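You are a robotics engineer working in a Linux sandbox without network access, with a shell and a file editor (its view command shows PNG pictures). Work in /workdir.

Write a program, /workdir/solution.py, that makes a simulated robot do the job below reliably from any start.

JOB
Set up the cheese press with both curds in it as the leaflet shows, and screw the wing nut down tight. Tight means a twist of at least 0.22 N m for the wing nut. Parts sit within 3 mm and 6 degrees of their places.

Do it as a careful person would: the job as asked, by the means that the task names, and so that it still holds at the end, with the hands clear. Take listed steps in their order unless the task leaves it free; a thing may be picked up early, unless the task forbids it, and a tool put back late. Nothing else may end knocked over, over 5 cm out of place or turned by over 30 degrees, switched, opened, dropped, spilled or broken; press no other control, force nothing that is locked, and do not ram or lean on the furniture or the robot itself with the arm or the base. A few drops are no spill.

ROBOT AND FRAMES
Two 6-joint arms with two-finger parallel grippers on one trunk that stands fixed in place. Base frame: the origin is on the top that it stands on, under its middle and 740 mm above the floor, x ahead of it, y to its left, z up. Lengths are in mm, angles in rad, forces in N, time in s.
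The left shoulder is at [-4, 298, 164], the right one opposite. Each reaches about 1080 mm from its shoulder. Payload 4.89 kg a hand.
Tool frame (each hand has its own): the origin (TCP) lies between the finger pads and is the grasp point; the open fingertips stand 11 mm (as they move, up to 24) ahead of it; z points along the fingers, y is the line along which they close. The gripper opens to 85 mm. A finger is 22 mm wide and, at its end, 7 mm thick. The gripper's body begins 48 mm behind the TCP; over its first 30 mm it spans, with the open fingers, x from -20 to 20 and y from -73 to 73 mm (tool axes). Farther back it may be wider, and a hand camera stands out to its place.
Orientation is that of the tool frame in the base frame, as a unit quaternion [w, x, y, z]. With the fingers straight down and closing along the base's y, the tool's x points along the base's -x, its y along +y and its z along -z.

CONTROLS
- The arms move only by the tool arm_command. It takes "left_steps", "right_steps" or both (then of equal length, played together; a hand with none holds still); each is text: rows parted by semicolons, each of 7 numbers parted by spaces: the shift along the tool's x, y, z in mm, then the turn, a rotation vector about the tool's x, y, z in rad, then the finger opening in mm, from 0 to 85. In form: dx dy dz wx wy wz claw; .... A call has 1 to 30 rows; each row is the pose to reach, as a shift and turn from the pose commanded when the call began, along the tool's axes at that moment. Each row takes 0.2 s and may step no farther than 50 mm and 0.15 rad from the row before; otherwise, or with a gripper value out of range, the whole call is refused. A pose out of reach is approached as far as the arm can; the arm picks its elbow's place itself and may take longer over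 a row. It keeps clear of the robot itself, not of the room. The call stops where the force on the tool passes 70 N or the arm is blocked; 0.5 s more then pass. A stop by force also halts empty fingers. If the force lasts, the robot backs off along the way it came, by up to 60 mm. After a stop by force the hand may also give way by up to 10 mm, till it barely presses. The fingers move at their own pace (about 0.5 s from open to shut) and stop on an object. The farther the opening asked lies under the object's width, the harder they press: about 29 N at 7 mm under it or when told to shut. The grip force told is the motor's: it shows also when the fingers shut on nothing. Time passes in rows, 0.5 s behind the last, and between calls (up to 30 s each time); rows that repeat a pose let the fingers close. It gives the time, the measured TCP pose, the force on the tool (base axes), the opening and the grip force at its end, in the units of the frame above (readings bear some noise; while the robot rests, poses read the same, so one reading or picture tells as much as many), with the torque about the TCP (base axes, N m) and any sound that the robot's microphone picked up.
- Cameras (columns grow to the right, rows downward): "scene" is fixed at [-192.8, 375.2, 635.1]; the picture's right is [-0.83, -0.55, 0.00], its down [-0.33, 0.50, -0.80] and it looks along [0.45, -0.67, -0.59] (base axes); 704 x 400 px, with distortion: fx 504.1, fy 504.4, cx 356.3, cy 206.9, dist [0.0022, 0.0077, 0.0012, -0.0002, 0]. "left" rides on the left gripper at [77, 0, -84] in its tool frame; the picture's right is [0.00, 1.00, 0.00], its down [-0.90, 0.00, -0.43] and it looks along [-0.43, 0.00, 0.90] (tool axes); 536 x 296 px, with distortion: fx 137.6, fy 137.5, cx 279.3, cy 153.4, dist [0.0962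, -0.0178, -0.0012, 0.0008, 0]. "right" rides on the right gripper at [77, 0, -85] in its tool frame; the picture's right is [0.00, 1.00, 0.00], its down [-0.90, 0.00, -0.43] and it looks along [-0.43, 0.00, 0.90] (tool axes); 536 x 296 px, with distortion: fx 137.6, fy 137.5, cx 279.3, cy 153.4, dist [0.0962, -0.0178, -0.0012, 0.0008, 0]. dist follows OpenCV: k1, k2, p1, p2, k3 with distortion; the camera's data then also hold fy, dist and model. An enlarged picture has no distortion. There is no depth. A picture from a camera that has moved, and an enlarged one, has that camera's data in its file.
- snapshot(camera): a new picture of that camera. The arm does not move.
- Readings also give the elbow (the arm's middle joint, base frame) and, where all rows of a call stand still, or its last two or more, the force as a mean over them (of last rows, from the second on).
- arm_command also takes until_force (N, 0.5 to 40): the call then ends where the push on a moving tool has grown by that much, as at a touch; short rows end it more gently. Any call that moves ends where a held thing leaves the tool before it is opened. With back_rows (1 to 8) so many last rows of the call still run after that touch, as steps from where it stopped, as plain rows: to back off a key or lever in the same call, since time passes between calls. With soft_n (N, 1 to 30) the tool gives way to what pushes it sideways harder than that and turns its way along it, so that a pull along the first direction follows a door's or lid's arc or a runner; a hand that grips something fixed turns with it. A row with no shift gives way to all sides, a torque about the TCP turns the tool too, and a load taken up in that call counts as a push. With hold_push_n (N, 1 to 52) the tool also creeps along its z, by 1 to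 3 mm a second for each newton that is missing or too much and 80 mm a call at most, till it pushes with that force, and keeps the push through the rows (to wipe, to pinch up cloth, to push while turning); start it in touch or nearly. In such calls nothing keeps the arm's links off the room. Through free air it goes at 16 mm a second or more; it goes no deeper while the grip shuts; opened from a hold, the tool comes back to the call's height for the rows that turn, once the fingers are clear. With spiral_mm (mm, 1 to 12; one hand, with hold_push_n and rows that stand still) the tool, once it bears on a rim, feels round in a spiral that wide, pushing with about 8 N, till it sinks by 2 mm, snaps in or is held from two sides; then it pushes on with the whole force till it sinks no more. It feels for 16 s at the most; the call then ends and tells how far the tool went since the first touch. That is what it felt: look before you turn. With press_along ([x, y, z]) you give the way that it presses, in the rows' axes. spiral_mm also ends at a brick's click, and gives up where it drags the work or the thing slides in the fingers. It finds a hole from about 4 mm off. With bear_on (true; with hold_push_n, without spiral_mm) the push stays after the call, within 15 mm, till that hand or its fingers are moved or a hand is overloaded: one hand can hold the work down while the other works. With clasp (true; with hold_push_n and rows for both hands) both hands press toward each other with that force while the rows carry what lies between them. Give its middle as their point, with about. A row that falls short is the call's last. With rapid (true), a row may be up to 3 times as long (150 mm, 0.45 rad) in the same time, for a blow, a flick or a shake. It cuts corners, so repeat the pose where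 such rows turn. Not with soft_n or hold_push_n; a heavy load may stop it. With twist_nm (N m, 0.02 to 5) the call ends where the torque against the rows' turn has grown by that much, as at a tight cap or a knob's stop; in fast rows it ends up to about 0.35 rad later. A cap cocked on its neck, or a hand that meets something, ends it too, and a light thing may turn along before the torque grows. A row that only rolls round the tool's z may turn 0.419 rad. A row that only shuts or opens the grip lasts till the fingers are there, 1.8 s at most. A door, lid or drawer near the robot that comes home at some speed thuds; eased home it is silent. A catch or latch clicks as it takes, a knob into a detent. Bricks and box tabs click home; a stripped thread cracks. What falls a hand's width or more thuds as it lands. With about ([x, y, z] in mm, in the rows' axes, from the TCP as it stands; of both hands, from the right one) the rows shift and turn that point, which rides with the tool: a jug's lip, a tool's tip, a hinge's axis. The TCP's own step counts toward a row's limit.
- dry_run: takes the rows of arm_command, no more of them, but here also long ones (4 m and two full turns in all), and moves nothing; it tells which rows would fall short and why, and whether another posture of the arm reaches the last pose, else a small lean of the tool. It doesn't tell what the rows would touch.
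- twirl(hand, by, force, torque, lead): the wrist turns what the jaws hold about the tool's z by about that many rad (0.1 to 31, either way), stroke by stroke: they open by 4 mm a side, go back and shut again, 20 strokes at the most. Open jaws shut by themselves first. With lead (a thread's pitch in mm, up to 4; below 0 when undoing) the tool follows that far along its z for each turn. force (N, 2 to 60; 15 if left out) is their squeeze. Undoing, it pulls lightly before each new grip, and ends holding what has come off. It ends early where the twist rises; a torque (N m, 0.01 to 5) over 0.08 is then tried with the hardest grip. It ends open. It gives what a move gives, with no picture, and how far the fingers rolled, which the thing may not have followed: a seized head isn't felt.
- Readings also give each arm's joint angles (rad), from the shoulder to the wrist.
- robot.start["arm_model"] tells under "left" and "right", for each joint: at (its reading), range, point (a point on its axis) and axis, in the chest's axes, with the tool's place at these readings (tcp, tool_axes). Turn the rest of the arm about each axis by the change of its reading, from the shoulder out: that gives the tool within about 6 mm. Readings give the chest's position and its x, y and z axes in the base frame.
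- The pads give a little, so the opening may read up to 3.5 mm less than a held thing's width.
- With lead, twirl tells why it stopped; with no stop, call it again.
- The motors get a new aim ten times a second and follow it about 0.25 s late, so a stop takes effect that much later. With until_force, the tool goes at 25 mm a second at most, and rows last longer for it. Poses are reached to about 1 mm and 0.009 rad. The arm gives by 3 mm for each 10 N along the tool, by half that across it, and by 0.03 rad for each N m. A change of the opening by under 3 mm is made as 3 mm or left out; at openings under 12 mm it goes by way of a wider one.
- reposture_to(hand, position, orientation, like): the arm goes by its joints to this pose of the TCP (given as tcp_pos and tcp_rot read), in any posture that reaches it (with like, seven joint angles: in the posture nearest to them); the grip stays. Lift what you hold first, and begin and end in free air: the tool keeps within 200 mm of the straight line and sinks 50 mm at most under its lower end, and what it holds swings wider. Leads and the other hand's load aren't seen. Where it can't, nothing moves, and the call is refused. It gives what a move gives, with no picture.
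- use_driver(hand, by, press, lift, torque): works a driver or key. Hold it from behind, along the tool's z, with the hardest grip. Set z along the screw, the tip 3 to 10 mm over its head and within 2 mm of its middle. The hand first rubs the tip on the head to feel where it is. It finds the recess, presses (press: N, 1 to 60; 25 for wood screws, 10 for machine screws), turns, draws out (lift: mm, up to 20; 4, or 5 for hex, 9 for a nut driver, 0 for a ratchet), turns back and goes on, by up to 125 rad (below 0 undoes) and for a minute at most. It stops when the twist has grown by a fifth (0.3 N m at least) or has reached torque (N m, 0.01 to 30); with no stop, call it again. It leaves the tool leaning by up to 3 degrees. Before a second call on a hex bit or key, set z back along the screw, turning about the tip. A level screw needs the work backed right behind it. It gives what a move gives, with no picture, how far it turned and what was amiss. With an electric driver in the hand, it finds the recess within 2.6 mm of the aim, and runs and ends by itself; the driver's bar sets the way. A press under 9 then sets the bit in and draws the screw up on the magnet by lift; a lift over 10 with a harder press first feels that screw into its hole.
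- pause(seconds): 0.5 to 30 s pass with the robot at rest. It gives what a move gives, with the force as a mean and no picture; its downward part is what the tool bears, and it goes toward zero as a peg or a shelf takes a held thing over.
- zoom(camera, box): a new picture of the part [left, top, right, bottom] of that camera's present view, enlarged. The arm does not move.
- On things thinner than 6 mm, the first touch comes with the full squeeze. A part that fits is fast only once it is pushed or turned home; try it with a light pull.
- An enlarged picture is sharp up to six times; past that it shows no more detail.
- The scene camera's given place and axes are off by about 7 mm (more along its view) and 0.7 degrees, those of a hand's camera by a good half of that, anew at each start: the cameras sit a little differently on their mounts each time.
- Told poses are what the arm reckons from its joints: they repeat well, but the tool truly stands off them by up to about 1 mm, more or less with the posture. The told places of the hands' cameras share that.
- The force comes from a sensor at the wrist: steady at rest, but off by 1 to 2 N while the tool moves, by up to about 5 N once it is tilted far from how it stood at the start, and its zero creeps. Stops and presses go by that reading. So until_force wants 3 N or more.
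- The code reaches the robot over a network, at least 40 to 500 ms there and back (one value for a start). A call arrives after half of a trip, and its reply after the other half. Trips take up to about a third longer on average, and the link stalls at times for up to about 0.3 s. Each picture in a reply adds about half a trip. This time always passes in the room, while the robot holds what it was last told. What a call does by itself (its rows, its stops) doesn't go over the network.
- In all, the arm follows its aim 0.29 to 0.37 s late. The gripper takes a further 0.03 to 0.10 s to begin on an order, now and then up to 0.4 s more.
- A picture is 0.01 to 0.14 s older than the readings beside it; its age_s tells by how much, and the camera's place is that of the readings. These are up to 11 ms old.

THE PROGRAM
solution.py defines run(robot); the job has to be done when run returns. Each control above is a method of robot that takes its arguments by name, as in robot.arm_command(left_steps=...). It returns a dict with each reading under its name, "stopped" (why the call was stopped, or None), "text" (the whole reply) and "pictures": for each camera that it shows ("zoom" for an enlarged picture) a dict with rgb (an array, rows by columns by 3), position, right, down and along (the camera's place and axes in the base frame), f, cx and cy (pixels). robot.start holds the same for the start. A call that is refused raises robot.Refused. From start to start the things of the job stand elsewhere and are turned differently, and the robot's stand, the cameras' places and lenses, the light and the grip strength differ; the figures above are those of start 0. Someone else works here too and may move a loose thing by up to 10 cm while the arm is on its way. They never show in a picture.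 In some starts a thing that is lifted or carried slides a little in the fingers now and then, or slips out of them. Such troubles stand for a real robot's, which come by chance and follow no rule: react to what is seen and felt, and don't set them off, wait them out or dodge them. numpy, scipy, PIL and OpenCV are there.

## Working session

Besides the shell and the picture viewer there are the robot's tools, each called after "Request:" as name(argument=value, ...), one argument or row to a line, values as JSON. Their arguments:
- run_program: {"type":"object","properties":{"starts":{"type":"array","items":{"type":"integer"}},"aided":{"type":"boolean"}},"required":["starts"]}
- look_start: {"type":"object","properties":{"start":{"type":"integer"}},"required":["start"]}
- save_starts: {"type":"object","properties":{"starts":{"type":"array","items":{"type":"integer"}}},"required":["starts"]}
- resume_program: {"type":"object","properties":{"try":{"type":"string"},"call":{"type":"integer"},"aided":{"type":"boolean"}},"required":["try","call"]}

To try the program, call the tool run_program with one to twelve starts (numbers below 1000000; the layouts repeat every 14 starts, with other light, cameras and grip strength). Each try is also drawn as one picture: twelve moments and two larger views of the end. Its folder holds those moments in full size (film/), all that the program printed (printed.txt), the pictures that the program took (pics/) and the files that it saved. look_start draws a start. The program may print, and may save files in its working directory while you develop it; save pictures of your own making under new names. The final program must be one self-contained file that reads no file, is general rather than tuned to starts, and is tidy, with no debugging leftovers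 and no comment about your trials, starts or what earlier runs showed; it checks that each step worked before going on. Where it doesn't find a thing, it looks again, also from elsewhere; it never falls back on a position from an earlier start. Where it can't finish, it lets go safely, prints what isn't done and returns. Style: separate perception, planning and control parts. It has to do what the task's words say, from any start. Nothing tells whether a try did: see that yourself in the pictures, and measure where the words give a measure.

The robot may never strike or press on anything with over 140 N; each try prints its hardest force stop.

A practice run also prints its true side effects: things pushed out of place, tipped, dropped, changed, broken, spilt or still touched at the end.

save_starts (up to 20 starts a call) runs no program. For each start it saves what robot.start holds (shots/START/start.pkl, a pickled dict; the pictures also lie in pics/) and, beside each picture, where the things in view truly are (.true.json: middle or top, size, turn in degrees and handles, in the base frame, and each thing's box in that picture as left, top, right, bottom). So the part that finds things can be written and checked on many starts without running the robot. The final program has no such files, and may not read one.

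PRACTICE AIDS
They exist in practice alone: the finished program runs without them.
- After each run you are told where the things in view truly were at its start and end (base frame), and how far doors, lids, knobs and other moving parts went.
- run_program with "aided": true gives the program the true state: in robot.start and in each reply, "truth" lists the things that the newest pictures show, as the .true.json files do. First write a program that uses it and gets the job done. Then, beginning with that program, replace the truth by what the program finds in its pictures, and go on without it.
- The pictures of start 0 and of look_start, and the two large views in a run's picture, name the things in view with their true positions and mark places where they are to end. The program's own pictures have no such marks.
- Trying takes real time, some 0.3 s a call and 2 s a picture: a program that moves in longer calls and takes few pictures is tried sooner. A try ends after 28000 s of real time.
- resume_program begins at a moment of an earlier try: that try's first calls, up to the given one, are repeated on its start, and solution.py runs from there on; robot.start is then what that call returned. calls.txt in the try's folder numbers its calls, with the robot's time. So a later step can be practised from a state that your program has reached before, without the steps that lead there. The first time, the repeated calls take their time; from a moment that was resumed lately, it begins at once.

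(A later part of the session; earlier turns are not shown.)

View /workdir/dev/scenes0.png

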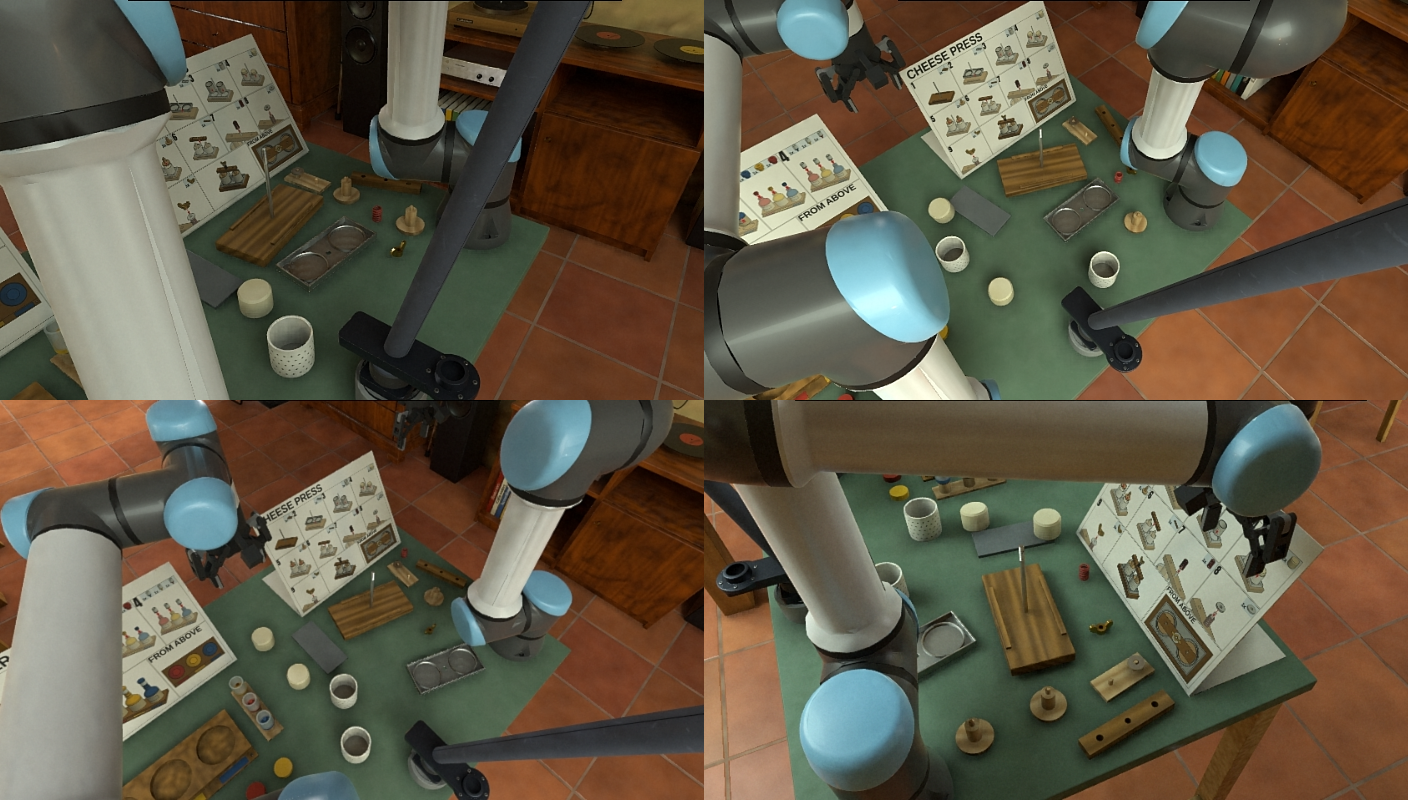

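View /workdir/dev/scenes1.png

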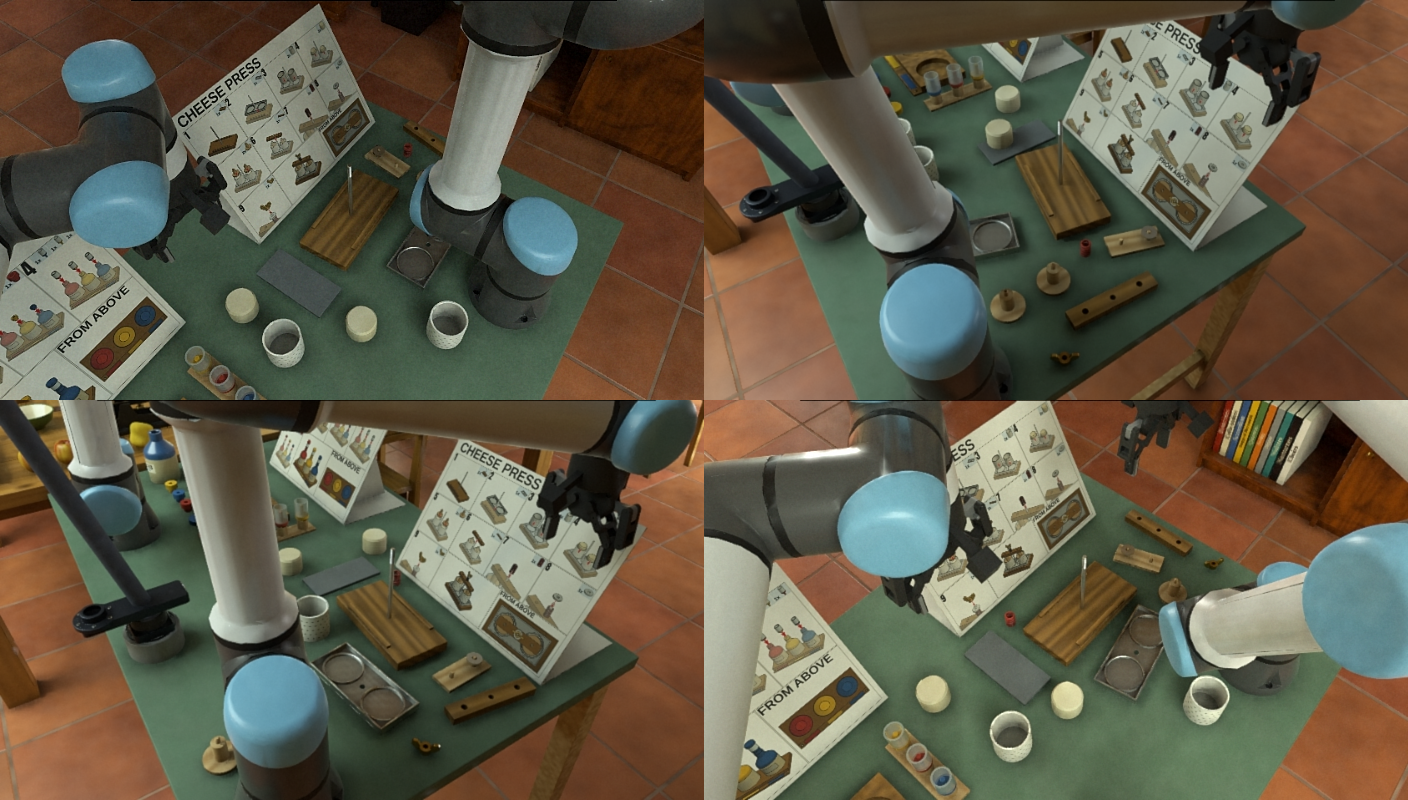

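View /workdir/dev/scenes2.png

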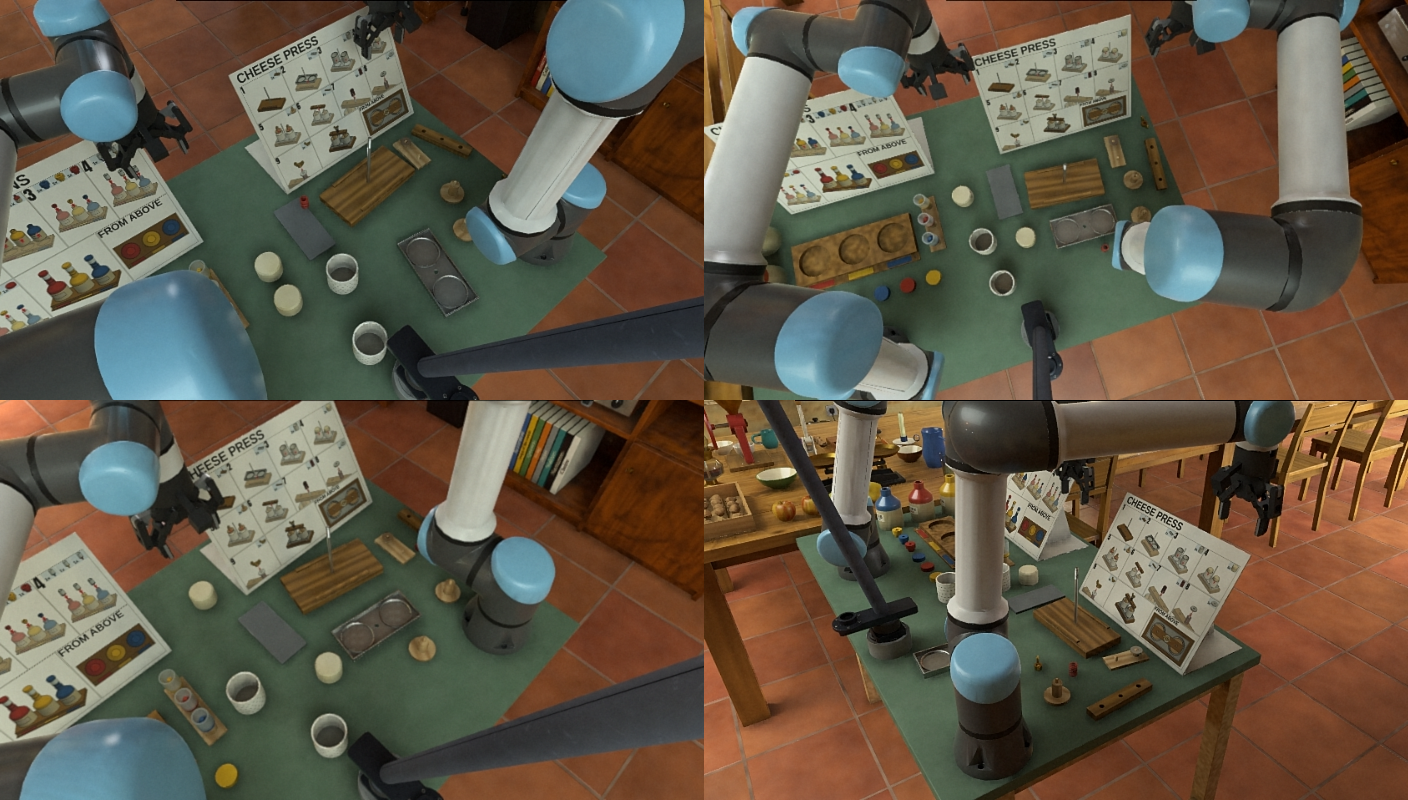

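View /workdir/dev/scenes3.png

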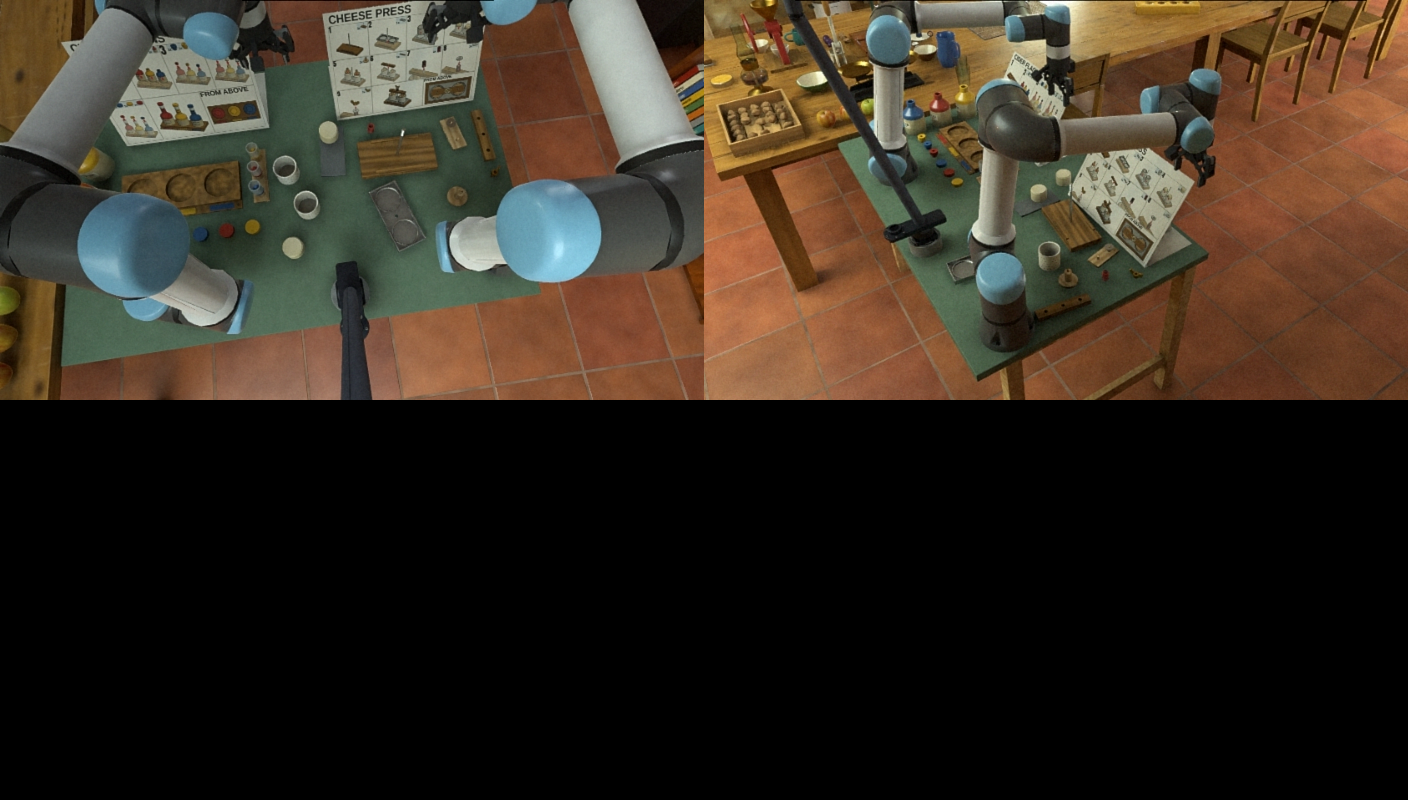

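```bash
cd /workdir; cat > solution.py <<'E'
import numpy as np, cv2
def run(robot):
    def z(name, cam, box):
        r = robot.zoom(camera=cam, box=box)
        p = r['pictures']['zoom']
        print(name, {k:(v.shape if k=='rgb' else v) for k,v in p.items()})
        cv2.imwrite(name+'.png', p['rgb'][:,:,::-1])
        return r
    r=z('leaf','scene',[190,0,385,185])
    print(r['text'])
    z('leaf1','scene',[195,30,295,130])
    z('leaf2','scene',[270,0,370,100])
    z('leaf3','scene',[220,90,320,190])
    z('leaf4','scene',[290,50,390,150])
    z('base','scene',[285,110,400,200])
    z('pan','scene',[330,165,445,245])
E
```

```text
(no output)
```

Request:
run_program(
  starts=[1],
  aided=true,
)

```text
start 1: the program ran to its end; ended at 3 s after 7 calls; force stops 0; side effects: none; picture: runs/002_start1/film.png
truly, at the start (base frame, mm): press base middle [392.0, -194.0, 90.0], turned 65.0 degrees; whey pan middle [236.0, -195.0, 8.0], turned -91.0 degrees; cheese mould middle [79.0, -113.0, 31.0], turned -143.0 degrees; curd middle [196.0, 92.0, 21.0], turned 166.0 degrees; follower middle [121.0, -269.0, 27.0], turned 126.0 degrees; cheese mould middle [335.0, 123.0, 31.0], turned 151.0 degrees; curd middle [454.0, 77.0, 25.0], turned 157.0 degrees; follower middle [226.0, -449.0, 27.0], turned 84.0 degrees; crossbar middle [375.0, -444.0, 8.0], turned 164.0 degrees; spring middle [240.0, -329.0, 15.0], turned -162.0 degrees; washer middle [455.0, -365.0, 22.0], turned -89.0 degrees; wing nut middle [239.0, -375.0, 11.0], turned -7.0 degrees; airlock middle [423.0, 215.0, 43.0], turned -90.0 degrees; curd slate middle [407.0, 3.0, 4.0], turned -77.0 degrees; airlock middle [368.0, 215.0, 43.0], turned -90.0 degrees; cheese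 pressing frame leaflet middle [612.0, -225.0, 133.0], turned -89.0 degrees
truly, at the end (base frame, mm): press base middle [392.0, -194.0, 90.0], turned 65.0 degrees; whey pan middle [236.0, -195.0, 8.0], turned -91.0 degrees; cheese mould middle [79.0, -113.0, 31.0], turned -143.0 degrees; curd middle [196.0, 92.0, 21.0], turned 166.0 degrees; follower middle [121.0, -269.0, 27.0], turned 126.0 degrees; cheese mould middle [335.0, 123.0, 31.0], turned 151.0 degrees; curd middle [454.0, 77.0, 25.0], turned 157.0 degrees; follower middle [226.0, -449.0, 27.0], turned 84.0 degrees; crossbar middle [375.0, -444.0, 8.0], turned 164.0 degrees; spring middle [240.0, -329.0, 15.0], turned -162.0 degrees; washer middle [455.0, -365.0, 22.0], turned -89.0 degrees; wing nut middle [239.0, -375.0, 11.0], turned -7.0 degrees; airlock middle [423.0, 215.0, 43.0], turned -90.0 degrees; curd slate middle [407.0, 3.0, 4.0], turned -77.0 degrees; airlock middle [368.0, 215.0, 43.0], turned -90.0 degrees; cheese pressing frame leaflet middle [612.0, -225.0, 133.0], turned -89.0 degrees
leaf {'position': array([-87.1, 194.9, 909.4]), 'right': array([-0.656 , -0.7547,  0.    ]), 'down': array([-0.6555,  0.5698, -0.4956]), 'along': array([ 0.374 , -0.3251, -0.8686]), 'f': 890.5, 'cx': 499.4, 'cy': 443.7, 'age_s': 0.021, 'rgb': (397, 704, 3)}
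2.15 times; it has an f, cx and cy of its own
leaf1 {'position': array([-87.1, 194.9, 909.4]), 'right': array([-0.656 , -0.7547,  0.    ]), 'down': array([-0.6555,  0.5698, -0.4956]), 'along': array([ 0.374 , -0.3251, -0.8686]), 'f': 1645.2, 'cx': 793.2, 'cy': 701.6, 'age_s': 0.033, 'rgb': (397, 704, 3)}
leaf2 {'position': array([-87.1, 194.9, 909.4]), 'right': array([-0.656 , -0.7547,  0.    ]), 'down': array([-0.6555,  0.5698, -0.4956]), 'along': array([ 0.374 , -0.3251, -0.8686]), 'f': 1647.9, 'cx': 496.0, 'cy': 821.3, 'age_s': 0.035, 'rgb': (397, 704, 3)}
leaf3 {'position': array([-87.1, 194.9, 909.4]), 'right': array([-0.656 , -0.7547,  0.    ]), 'down': array([-0.6555,  0.5698, -0.4956]), 'along': array([ 0.374 , -0.3251, -0.8686]), 'f': 1646.6, 'cx': 694.2, 'cy': 463.9, 'age_s': 0.047, 'rgb': (397, 704, 3)}
leaf4 {'position': array([-87.1, 194.9, 909.4]), 'right': array([-0.656 , -0.7547,  0.    ]), 'down': array([-0.6555,  0.5698, -0.4956]), 'along': array([ 0.374 , -0.3251, -0.8686]), 'f': 1643.8, 'cx': 416.3, 'cy': 622.1, 'age_s': 0.049, 'rgb': (397, 704, 3)}
base {'position': array([-87.1, 194.9, 909.4]), 'right': array([-0.656 , -0.7547,  0.    ]), 'down': array([-0.6555,  0.5698, -0.4956]), 'along': array([ 0.374 , -0.3251, -0.8686]), 'f': 1828.0, 'cx': 412.7, 'cy': 427.2, 'age_s': 0.05, 'rgb': (397, 704, 3)}
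pan {'position': array([-87.1, 194.9, 909.4]), 'right': array([-0.656 , -0.7547,  0.    ]), 'down': array([-0.6555,  0.5698, -0.4956]), 'along': array([ 0.374 , -0.3251, -0.8686]), 'f': 2056.5, 'cx': 197.1, 'cy': 207.8, 'age_s': 0.029, 'rgb': (397, 704, 3)}
```

```bash
cd /workdir; ls -R runs/002_start1 | head -60; cat runs/002_start1/calls.txt; cd runs/002_start1; python3 -c "
import cv2,numpy as np
i=[cv2.imread(f'leaf{k}.png') for k in (1,2,3,4)]
cv2.imwrite('../../dev/a.png',np.vstack([np.hstack(i[:2]),np.hstack(i[2:])]))
i=[cv2.imread(f'{k}.png') for k in ('base','pan')]
cv2.imwrite('../../dev/b.png',np.hstack(i))"
```

```text
runs/002_start1:
base.png
calls.txt
film
film.png
leaf.png
leaf1.png
leaf2.png
leaf3.png
leaf4.png
pan.png
pics
printed.txt
solution.py

runs/002_start1/film:
00_0s.png
01_0s.png
02_0s.png
03_0s.png
04_0s.png
05_0s.png
06_3s.png
07_3s.png
08_3s.png
09_3s.png
10_3s.png
11_3s.png

runs/002_start1/pics:
000_left.json
000_left.png
000_right.json
000_right.png
000_scene.json
000_scene.png
001_zoom.json
001_zoom.png
002_zoom.json
002_zoom.png
003_zoom.json
003_zoom.png
004_zoom.json
004_zoom.png
005_zoom.json
005_zoom.png
006_zoom.json
006_zoom.png
007_zoom.json
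007_zoom.png
1 0.1 s zoom
2 0.6 s zoom
3 1.0 s zoom
4 1.4 s zoom
5 1.8 s zoom
6 2.2 s zoom
7 2.6 s zoom
```

View /workdir/dev/a.png

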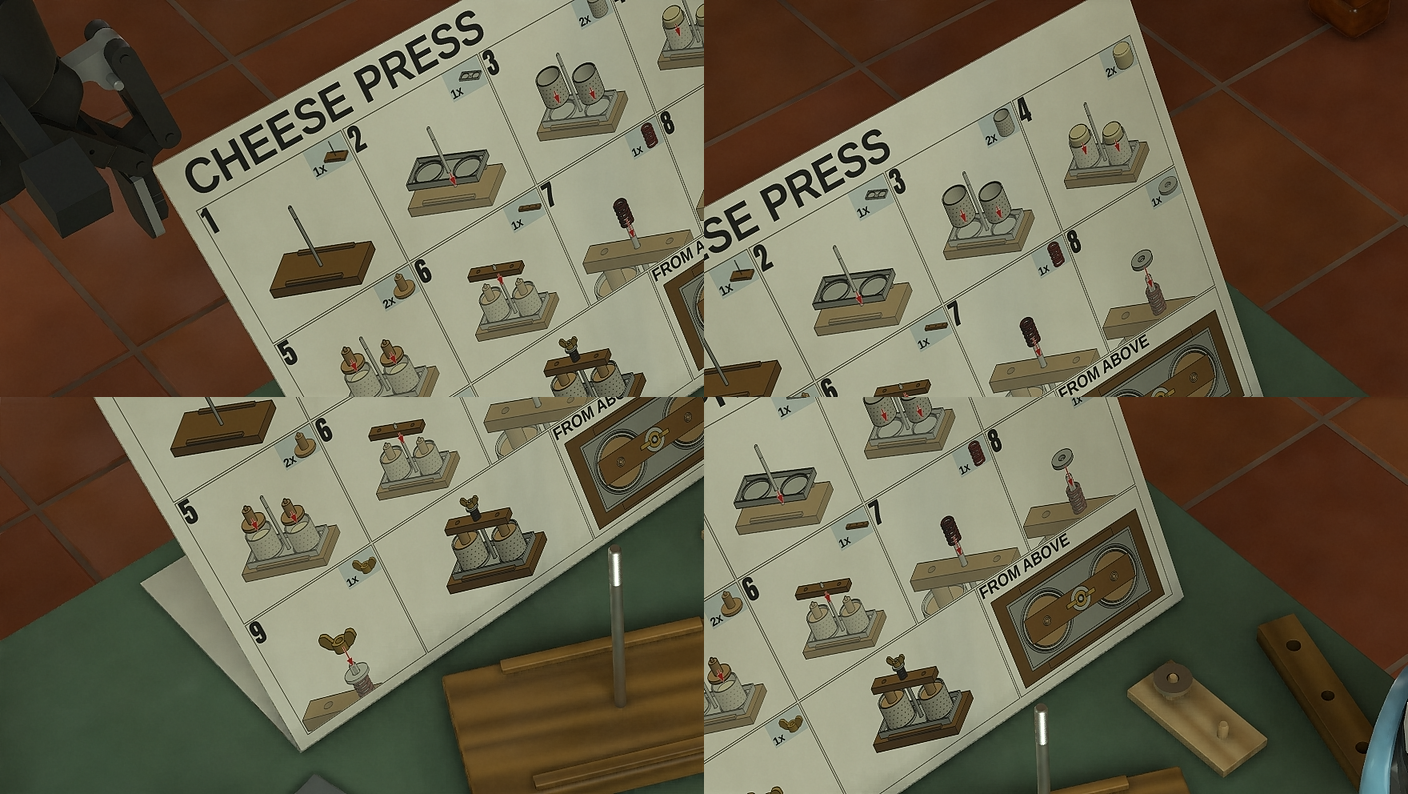

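View /workdir/dev/b.png

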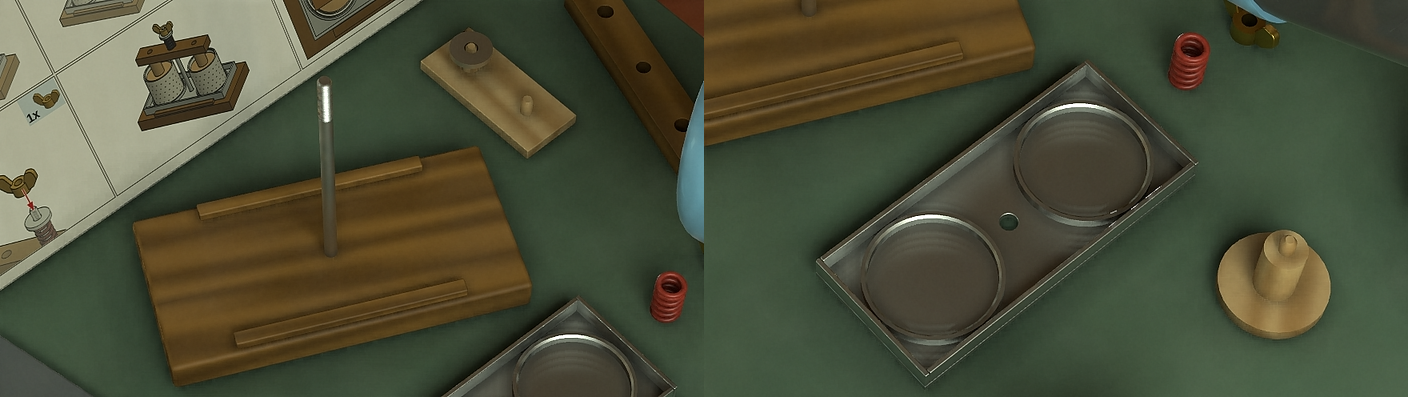

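View /workdir/runs/002_start1/film.png

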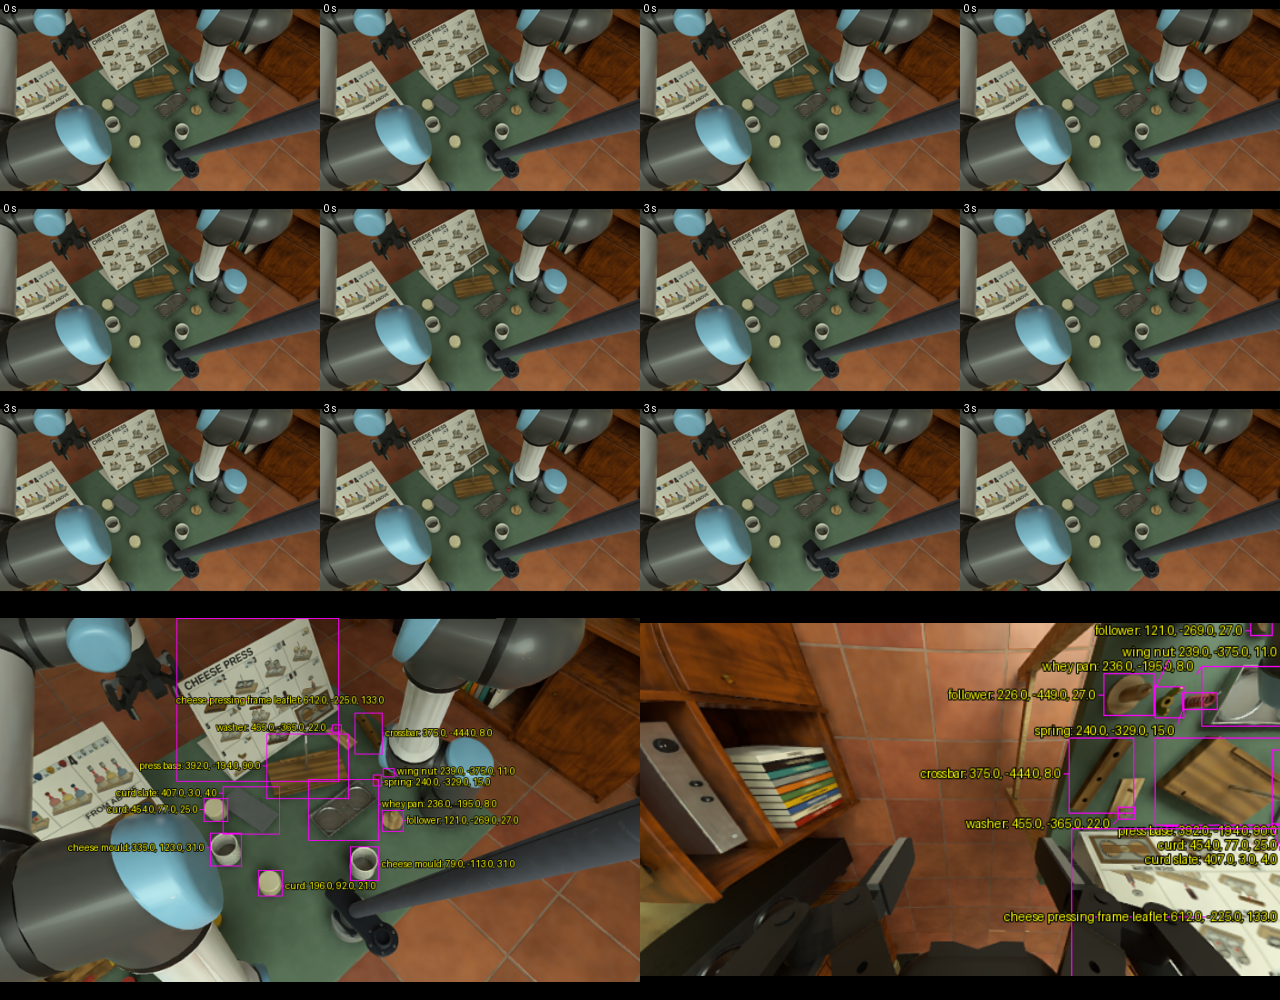

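```bash
cd /workdir; cat > dev/lib0.py <<'E'
import numpy as np, cv2, pickle, time
from scipy.spatial.transform import Rotation as Rot
np.set_printoptions(precision=2,suppress=True,linewidth=160)
def q2R(q): return Rot.from_quat([q[1],q[2],q[3],q[0]]).as_matrix()
def R2q(R):
    x,y,z,w=Rot.from_matrix(R).as_quat(); return [w,x,y,z]
def rv(v): return Rot.from_rotvec(v).as_matrix()
def down(yaw,tilt=0,roll=0):
    """camera looks along azimuth yaw; tilt>0 raises the fingers toward that azimuth"""
    return rv([0,0,yaw])@np.diag([-1.,1,-1])@rv([0,-tilt,0])@rv([roll,0,0])
def fk(q,hand='right'):
    q1,q2,_,q3,q4,q5,q6=q
    e=np.array([np.cos(q1),np.sin(q1),0]);n=np.array([-np.sin(q1),np.cos(q1),0]);z=np.array([0,0,1.])
    S=np.array([60,-420,164.])
    E=S+7*n+425*(np.sin(q2)*e+np.cos(q2)*z)
    W1=E+392*(np.sin(q2+q3)*e+np.cos(q2+q3)*z)
    R=rv([0,0,q1])@rv([0,q2+q3-q4,0])
    W=W1+127*n+100*R[:,0]
    R=R@rv([np.pi/2-q5,0,0])@np.diag([-1.,1,-1])@rv([0,0,q6])
    p=W+242*R[:,2]
    if hand=='left':
        M=np.diag([1,-1,1.]); p=M@p; R=M@R@M
    return p,R
class Bot:
    def __init__(s,robot):
        s.r=robot; s.st=dict(robot.start); s.claw={h:min(85,s.st[h+'_grip_width']) for h in('left','right')}; s.n=0; s.truth={}
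        s.log=[]
    def up(s,r):
        s.st.update({k:v for k,v in r.items() if k!='pictures'}); s.log.append({k:v for k,v in r.items() if k!='pictures'}); return r
    def pose(s,h): return np.array(s.st[h+'_tcp_pos'],float),q2R(s.st[h+'_tcp_rot'])
    def path(s,h,poses,claw=None,step=40,ang=.12,hold=0,**kw):
        p,R=s.pose(h); seq=[]
        for p1,R1 in poses:
            p1=np.array(p1,float); R1=R if R1 is None else R1
            w=Rot.from_matrix(R.T@R1).as_rotvec()
            n=max(1,int(np.ceil(max(np.linalg.norm(p1-p)/step,np.linalg.norm(w)/ang))))
            for k in range(1,n+1): seq.append((p+(p1-p)*k/n,R@rv(w*k/n)))
            p,R=p1,R1
        seq+=[seq[-1]]*hold
        if claw is not None: s.claw[h]=claw
        while seq:
            p0,R0=s.pose(h); ch=seq[:20]; seq=seq[20:]
            rows=';'.join(' '.join('%.4f'%v for v in [*(R0.T@(p-p0)),*Rot.from_matrix(R0.T@R).as_rotvec(),s.claw[h]]) for p,R in ch)
            r=s.up(s.r.arm_command(**{h+'_steps':rows},**kw))
            if r['stopped']: print('STOP',r['stopped']); break
        return r
    def go(s,h,p,R=None,**kw): return s.path(h,[(p,R)],**kw)
    def rel(s,h,d,**kw): return s.go(h,s.pose(h)[0]+np.array(d,float),None,**kw)
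    def grip(s,h,w,n=1):
        s.claw[h]=w
        return s.up(s.r.arm_command(**{h+'_steps':';'.join(['0 0 0 0 0 0 %.2f'%w]*n)}))
    def show(s,h,tag=''):
        p,R=s.pose(h); print(tag,'t',s.st['t'],p,'z',R[:,2],'F',s.st[h+'_force'],'T',s.st[h+'_wrist_torque'],'w',s.st[h+'_grip_width'],s.st[h+'_grip_force'],'q',s.st[h+'_joint angles'])
    def save(s,name,r,key):
        p=dict(r['pictures'][key]); p['st']={k:v for k,v in s.st.items() if k not in('pictures','arm_model')}; p['truth']=r.get('truth')
        pickle.dump(p,open(name+'.pkl','wb')); cv2.imwrite(name+'.png',p['rgb'][:,:,::-1]); return p
    def snap(s,cam,name): return s.save(name,s.up(s.r.snapshot(camera=cam)),cam)
    def cam(s,h):
        p,R=s.pose(h); return p+R@[77,0,-84.5],R@np.array([[0,1,0],[-.903,0,-.43],[-.43,0,.903]]).T
    def zoom(s,cam,name,P,half=45):
        if cam=='scene':
            c=s.r.start['pictures']['scene']; C=c['position']; A=np.array([c['right'],c['down'],c['along']]).T; f,cx,cy=c['f'],c['cx'],c['cy']; k1=k2=0; W,H=704,400
        else:
            C,A=s.cam(cam); f,cx,cy,k1,k2=137.6,279.3,153.4,.096,-.018; W,H=536,296
        v=A.T@(np.array(P)-C); x=v[:2]/v[2]; r2=x@x; x=x*(1+k1*r2+k2*r2*r2)*f+[cx,cy]
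        hy=half*H/W
        x=np.clip(x,[half,hy],[W-half,H-hy])
        return s.save(name,s.up(s.r.zoom(camera=cam,box=[int(x[0]-half),int(x[1]-hy),int(x[0]+half),int(x[1]+hy)])),'zoom')
    def lookat(s,h,P,yaw,dist,tilt=0,**kw):
        R=down(yaw,tilt); a=R@[-.43,0,.903]
        return s.go(h,np.array(P)-a*dist-R@[77,0,-84.5],R,**kw)
E
cat > solution.py <<'E'
import sys; sys.path.insert(0,'/workdir/dev')
from lib0 import *
def run(robot):
    b=Bot(robot); t0=time.time()
    r=b.go('left',[450,250,400]); print(r['text'],r['pictures'].keys(),time.time()-t0)
    r=b.go('right',[400,-400,330]); b.show('right'); print(fk(b.st['right_joint angles']),fk(b.st['left_joint angles'],'left'),b.pose('left'))
    r=b.go('right',[330,-200,330],down(0,-.44)); b.show('right');  print(fk(b.st['right_joint angles']),b.pose('right'))
    t0=time.time(); b.snap('right','top'); print(time.time()-t0)
    t0=time.time(); p=b.zoom('right','topz',[330,-200,0],268); print(time.time()-t0,{k:(v.shape if k=='rgb' else v) for k,v in p.items() if k not in('st','truth')})
    for n,P,hf in [('base',[367,-182,20],70),('pan',[230,-200,0],50),('bar',[346,-463,10],45),('fol',[319,-381,27],45),('wash',[448,-362,22],45)]:
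        p=b.zoom('right',n,P,hf); print({k:(v.shape if k=='rgb' else v) for k,v in p.items() if k not in('st','truth')})
    r=robot.dry_run(right_steps='0 0 100 0 0 0 85; 200 -200 100 0 0 0 85;300 -200 100 0 0 0 85'); print(r)
    pickle.dump(b.log,open('log.pkl','wb'))
E
```

```text
(no output)
```

Request:
run_program(
  starts=[9],
  aided=true,
)

```text
start 9: the program ran to its end; ended at 8 s after 11 calls; force stops 0; side effects: none; picture: runs/003_start9/film.png
truly, at the start (base frame, mm): press base middle [367.0, -182.0, 90.0], turned -95.0 degrees; whey pan middle [230.0, -200.0, 8.0], turned -92.0 degrees; cheese mould middle [143.0, 61.0, 31.0], turned 161.0 degrees; curd middle [415.0, 109.0, 21.0], turned 141.0 degrees; follower middle [209.0, -366.0, 27.0], turned 158.0 degrees; cheese mould middle [268.0, 84.0, 31.0], turned -83.0 degrees; curd middle [247.0, -32.0, 21.0], turned 67.0 degrees; follower middle [319.0, -381.0, 27.0], turned -79.0 degrees; crossbar middle [346.0, -463.0, 8.0], turned 173.0 degrees; spring middle [153.0, -234.0, 15.0], turned 13.0 degrees; washer middle [448.0, -362.0, 22.0], turned -95.0 degrees; wing nut middle [480.0, -476.0, 11.0], turned 8.0 degrees; peg block middle [422.0, -360.0, 13.0], turned -5.0 degrees; cheese pressing frame leaflet middle [612.0, -237.0, 133.0], turned -90.0 degrees; airlock middle [423.0, 215.0, 43.0], turned -90.0 degrees; curd slate middle [398.0, -7.0, 4.0], turned -90.0 degrees
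truly, at the end (base frame, mm): press base middle [367.0, -182.0, 90.0], turned -95.0 degrees; whey pan middle [230.0, -200.0, 8.0], turned -92.0 degrees; cheese mould middle [143.0, 61.0, 31.0], turned 161.0 degrees; curd middle [415.0, 109.0, 21.0], turned 141.0 degrees; follower middle [209.0, -366.0, 27.0], turned 158.0 degrees; cheese mould middle [268.0, 84.0, 31.0], turned -83.0 degrees; curd middle [247.0, -32.0, 21.0], turned 67.0 degrees; follower middle [319.0, -381.0, 27.0], turned -79.0 degrees; crossbar middle [346.0, -463.0, 8.0], turned 173.0 degrees; spring middle [153.0, -234.0, 15.0], turned 13.0 degrees; washer middle [448.0, -362.0, 22.0], turned -95.0 degrees; wing nut middle [480.0, -476.0, 11.0], turned 8.0 degrees; airlock middle [423.0, 215.0, 43.0], turned -90.0 degrees; airlock middle [368.0, 215.0, 43.0], turned -90.0 degrees; cheese pressing frame leaflet middle [612.0, -237.0, 133.0], turned -90.0 degrees; peg block middle [422.0, -360.0, 13.0], turned -5.0 degrees
 by [-0.471, 0.0, 0.227] rad about the base axes)", 'right hand would fall short': "row 2, 3 (row 2: the arm would meet the robot's body; short by 27.0 mm and 0.0 rad; no clear posture reaches the last pose from here; it does with the tool turned by [-0.471, 0.0, 0.227] rad about the base axes)", 'truth': [{'name': 'press base', 'centre': [367.0, -182.0, 90.0], 'size': [220.0, 110.0, 180.0], 'yaw': -95.0, 'tilt': 0, 'foot_top_z': [0.0, 180.0]}, {'name': 'whey pan', 'centre': [230.0, -200.0, 8.0], 'size': [188.0, 84.0, 16.0], 'yaw': -92.0, 'tilt': 0, 'foot_top_z': [0.0, 16.0]}, {'name': 'cheese mould', 'centre': [143.0, 61.0, 31.0], 'size': [65.0, 65.0, 62.0], 'yaw': 161.0, 'tilt': 0, 'foot_top_z': [0.0, 62.0]}, {'name': 'curd', 'centre': [415.0, 109.0, 21.0], 'size': [55.0, 55.0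, 42.0], 'yaw': 141.0, 'tilt': 0, 'foot_top_z': [0.0, 42.0]}, {'name': 'follower', 'centre': [209.0, -366.0, 27.0], 'size': [57.0, 57.0, 54.0], 'yaw': 158.0, 'tilt': 0, 'foot_top_z': [0.0, 54.0]}, {'name': 'cheese mould', 'centre': [268.0, 84.0, 31.0], 'size': [65.0, 65.0, 62.0], 'yaw': -83.0, 'tilt': 0, 'foot_top_z': [0.0, 62.0]}, {'name': 'curd', 'centre': [247.0, -32.0, 21.0], 'size': [55.0, 55.0, 42.0], 'yaw': 67.0, 'tilt': 0, 'foot_top_z': [0.0, 42.0]}, {'name': 'follower', 'centre': [319.0, -381.0, 27.0], 'size': [57.0, 57.0, 54.0], 'yaw': -79.0, 'tilt': 0, 'foot_top_z': [0.0, 54.0]}, {'name': 'crossbar', 'centre': [346.0, -463.0, 8.0], 'size': [160.0, 30.0, 16.0], 'yaw': 173.0, 'tilt': 0, 'foot_top_z': [0.0, 16.0]}, {'name': 'spring', 'centre': [153.0, -234.0, 15.0], 'size': [20.0, 19.0, 30.0], 'yaw': 13.0, 'tilt': 0, 'foot_top_z': [0.0, 30.0]}, {'name': 'washer', 'centre': [448.0, -362.0, 22.0], 'size': [28.0, 27.0, 4.0], 'yaw': -95.0, 'tilt': 0, 'foot_top_z': [20.0, 24.0]}, {'name': 'wing nut', 'centre': [480.0, -476.0, 11.0], 'size': [44.0, 18.0, 22.0], 'yaw': 8.0, 'tilt': 0, 'foot_top_z': [0.0, 22.0]}, {'name': 'airlock', 'centre': [423.0, 215.0, 43.0], 'size': [32.0, 32.0, 70.0], 'yaw': -90.0, 'tilt': 0, 'foot_top_z': [8.0, 78.0]}, {'name': 'airlock', 'centre': [368.0, 215.0, 43.0], 'size': [32.0, 32.0, 70.0], 'yaw': -90.0, 'tilt': 0, 'foot_top_z': [8.0, 78.0]}, {'name': 'cheese pressing frame leaflet', 'centre': [612.0, -237.0, 133.0], 'size': [420.0, 193.0, 265.0], 'yaw': -90.0, 'tilt': 0, 'foot_top_z': [0.0, 265.0]}, {'name': 'peg block', 'centre': [422.0, -360.0, 13.0], 'size': [100.0, 44.0, 26.0], 'yaw': -5.0, 'tilt': 0, 'foot_top_z': [0.0, 26.0]}], 'pictures': {}}
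```

```bash
cd /workdir/runs/003_start9; cut -c1-420 printed.txt; cat > /workdir/dev/mont.py <<'E'
import sys,cv2,numpy as np
out=sys.argv[1]; nc=int(sys.argv[2]); ims=[cv2.imread(f) for f in sys.argv[3:]]
H=max(i.shape[0] for i in ims);W=max(i.shape[1] for i in ims)
nr=-(-len(ims)//nc); M=np.zeros((nr*H,nc*W,3),np.uint8)
for k,i in enumerate(ims): M[k//nc*H:k//nc*H+i.shape[0],k%nc*W:k%nc*W+i.shape[1]]=i
if M.shape[1]>1700: M=cv2.resize(M,None,fx=1700/M.shape[1],fy=1700/M.shape[1],interpolation=cv2.INTER_AREA)
cv2.imwrite('/workdir/dev/'+out+'.png',M)
E
python3 /workdir/dev/mont.py a 3 top.png topz.png base.png pan.png bar.png wash.png
```

```text
t: 2.2
left_tcp_pos: [449.7, 250.6, 400.3]
left_tcp_rot: [0.001, 0.0, 1.0, -0.002]
left_force: [0.2, 0.1, 0.2]
left_wrist_torque: [0.02, 0.02, 0.0]
left_grip_width: 85.1
left_grip_force: 0.1
left_joint angles: [0.089, -0.201, 0.0, 1.613, 1.415, 1.567, 0.087]
left_elbow: [-25.1, 420.0, 581.0]
right_tcp_pos: [505.6, -474.6, 341.7]
right_tcp_rot: [0.0, 0.0, 1.0, 0.0]
right_force: [-0.1, 0.2, 0.0]
right_wrist_torque: [-0.02, -0.02, 0.0]
right_grip_width: 85.1
right_grip_force: 0.0
right_joint angles: [-0.426, -0.15, 0.0, 1.723, 1.573, 1.571, -0.424]
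right_elbow: [5.0, -386.9, 584.1]
left joints allow a turn about the tool's z of: [3.142, -2.967]
chest position: [0.1, -0.1, 163.9]
chest axes: [[1.0, 0.0001, 0.0], [-0.0001, 1.0, 0.0], [0.0, 0.0, 1.0]] dict_keys([]) 1.3871214389801025
 t 3.9 [ 400.2 -399.6  329.9] z [ 0. -0. -1.] F [0.2, 0.2, 0.3] T [-0.03, 0.03, 0.0] w 85.1 0.0 q [-0.344, -0.433, 0.0, 1.948, 1.517, 1.571, -0.342]
(array([ 400.35, -399.64,  329.84]), array([[-1.,  0.,  0.],
       [ 0.,  1., -0.],
       [-0., -0., -1.]])) (array([450.16, 249.89, 399.99]), array([[-1., -0.,  0.],
       [ 0.,  1.,  0.],
       [-0.,  0., -1.]])) (array([450. , 250.2, 400.1]), array([[-1.,  0.,  0.],
       [ 0.,  1.,  0.],
       [ 0.,  0., -1.]]))
 t 5.9 [ 329.5 -200.8  331. ] z [-0.43 -0.   -0.9 ] F [0.8, -0.6, 0.3] T [0.1, 0.09, -0.06] w 85.1 0.1 q [0.216, -0.171, 0.0, 1.719, 1.119, 1.478, 0.192]
(array([ 329.55, -200.71,  331.02]), array([[-0.91, -0.  , -0.42],
       [-0.  ,  1.  ,  0.  ],
       [ 0.42,  0.  , -0.91]])) (array([ 329.5, -200.8,  331. ]), array([[-0.9 , -0.  , -0.43],
       [-0.  ,  1.  , -0.  ],
       [ 0.43,  0.  , -0.9 ]]))
0.758030891418457
0.5107631683349609 {'position': array([ 295.6, -201.4,  438.5]), 'right': array([-0.  ,  1.  ,  0.01]), 'down': array([1., 0., 0.]), 'along': array([ 0.  ,  0.01, -1.  ]), 'f': 142.1, 'cx': 288.5, 'cy': 152.6, 'age_s': 0.023, 'rgb': (294, 536, 3)}
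{'position': array([ 295.6, -201.5,  438.5]), 'right': array([-0.  ,  1.  ,  0.01]), 'down': array([1., 0., 0.]), 'along': array([ 0.  ,  0.01, -1.  ]), 'f': 530.9, 'cx': 247.6, 'cy': 63.1, 'age_s': 0.034, 'rgb': (294, 536, 3)}
{'position': array([ 295.6, -201.5,  438.5]), 'right': array([-0.  ,  1.  ,  0.01]), 'down': array([1., 0., 0.]), 'along': array([ 0.  ,  0.01, -1.  ]), 'f': 742.8, 'cx': 269.7, 'cy': 263.4, 'age_s': 0.034, 'rgb': (294, 536, 3)}
{'position': array([ 295.6, -201.5,  438.5]), 'right': array([-0.  ,  1.  ,  0.01]), 'down': array([1., 0., 0.]), 'along': array([ 0.  ,  0.01, -1.  ]), 'f': 834.7, 'cx': 771.2, 'cy': 56.4, 'age_s': 0.025, 'rgb': (294, 536, 3)}
{'position': array([ 295.5, -201.5,  438.5]), 'right': array([-0.  ,  1.  ,  0.01]), 'down': array([1., 0., 0.]), 'along': array([ 0.  ,  0.01, -1.  ]), 'f': 811.0, 'cx': 615.3, 'cy': 108.2, 'age_s': 0.025, 'rgb': (294, 536, 3)}
{'position': array([ 295.6, -201.5,  438.5]), 'right': array([-0.  ,  1.  ,  0.01]), 'down': array([1., 0., 0.]), 'along': array([ 0.  ,  0.01, -1.  ]), 'f': 820.6, 'cx': 584.7, 'cy': -141.4, 'age_s': 0.049, 'rgb': (294, 536, 3)}
{'stopped': None, 'text': "right hand would fall short: row 2, 3 (row 2: the arm would meet the robot's body; short by 27.0 mm and 0.0 rad; no clear posture reaches the last pose from here; it does with the tool turned by [-0.471, 0.0, 0.227] rad about the base axes)", 'right hand would fall short': "row 2, 3 (row 2: the arm would meet the robot's body; short by 27.0 mm and 0.0 rad; no clear posture reaches the last 
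```

View /workdir/dev/a.png

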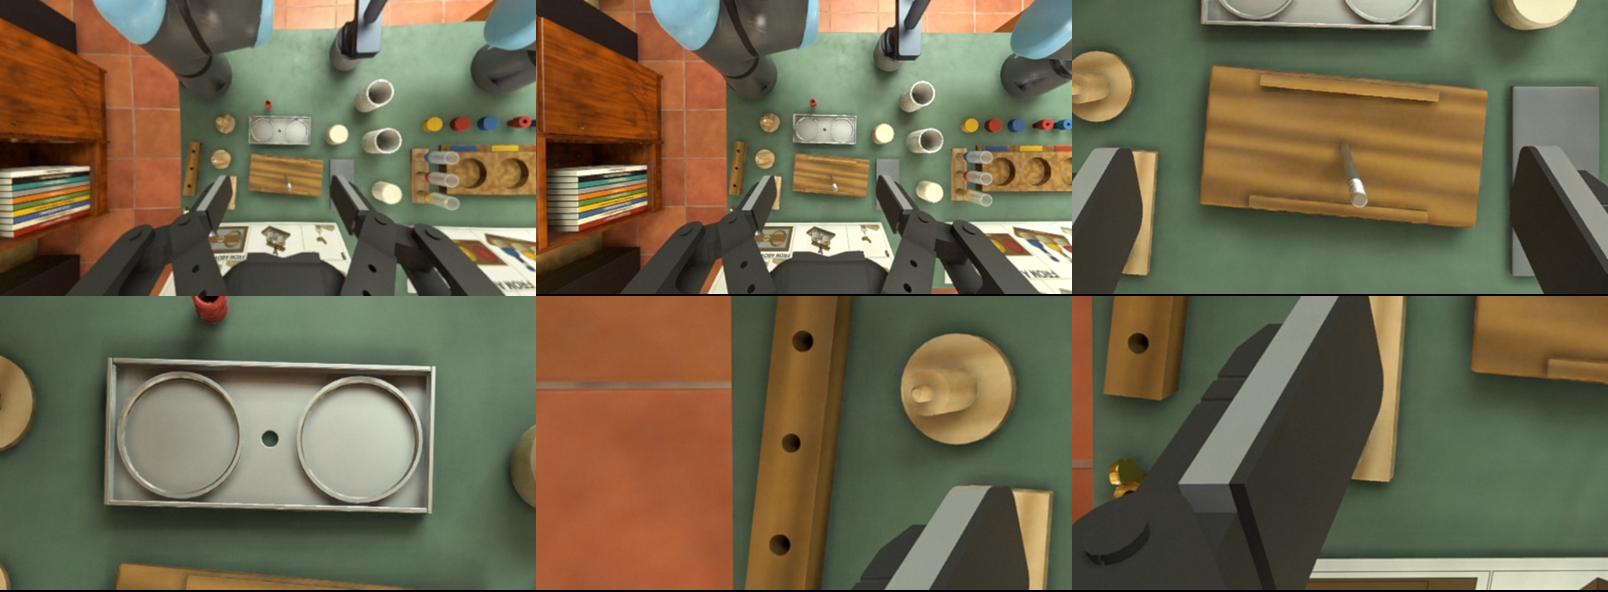

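```bash
cd /workdir; cat > solution.py <<'E'
import sys; sys.path.insert(0,'/workdir/dev')
from lib0 import *
def run(robot):
    b=Bot(robot); t0=time.time(); h='right'
    r=b.go('left',[450,250,400])
    b.go(h,[400,-400,330])
    k=0
    for p,yaw,tilt in [([350,-300,300],0,-.3),([350,-300,300],1.5,-.3),([380,-50,300],1.5,0),([380,-50,300],0,0),([380,-50,300],-1.4,-.2),([380,-350,300],-1.4,0),([380,-350,300],-2.6,0)]:
        b.go(h,p,down(yaw,tilt),hold=2); b.snap(h,'cal%d'%k); k+=1
    def look(n,P,yaw,dist,tilt,half):
        R=down(yaw,tilt); a=R@[-.43,0,.903]; p=np.array(P)-a*dist-R@[77,0,-84.5]
        c=b.pose(h)[0]
        b.path(h,[([c[0],c[1],max(c[2],260)],None),([p[0],p[1],max(p[2],260)],R),(p,R)],hold=2)
        b.zoom(h,n,P,half); b.snap(h,n+'_w'); b.show(h,n)
    look('nut1',[480,-476,11],0,190,0,45)
    look('wash1',[448,-362,20],0,190,0,45)
    look('blk1',[422,-360,13],1.57,190,.45,50)
    look('nut2',[480,-476,11],1.57,170,.45,45)
    look('bar1',[346,-463,8],1.57,200,.2,70)
    look('fol1',[319,-381,27],1.57,240,.45,45)
    look('fol2',[319,-381,27],1.57,200,-.44,45)
    look('pan1',[230,-200,8],0,220,-.44,70)
    look('spr1',[153,-234,15],1.57,200,0,45)
    look('mld1',[268,84,31],1.0,220,-.44,45)
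    look('mld2',[268,84,31],1.0,240,.3,45)
    look('crd1',[247,-32,21],1.3,200,.3,45)
    look('pan2',[230,-200,8],-1.57,220,.3,60)
    look('rod1',[367,-182,175],-1.57,170,.45,45)
    b.zoom(h,'base1',[367,-182,20],70)
    look('rod2',[367,-182,175],0,170,0,45)
    b.zoom(h,'base2',[367,-182,20],70)
    # gripper seen from the other hand
    b.go(h,[380,-100,380],down(0,0))
    b.go('left',[380,200,420],down(0,0)); b.go('left',[380,200,420],down(-1.57,0)); b.go('left',[380,150,430],down(-1.57,1.13),hold=2)
    b.zoom('left','g1',[380,-100,450],130)
    b.grip(h,20); b.go(h,[380,-100,380],down(1.57,0),hold=2); b.zoom('left','g2',[380,-100,450],130)
    b.grip(h,85); b.grip(h,85); b.zoom('left','g3',[380,-100,450],130)
    b.grip(h,0);  b.grip(h,0); b.zoom('left','g4',[380,-100,420],60); b.snap(h,'closed')
    b.go(h,[380,-100,380],down(0,0),hold=2); b.zoom('left','g5',[380,-100,420],60)
    pickle.dump(b.log,open('log.pkl','wb'))
E
```

```text
(no output)
```

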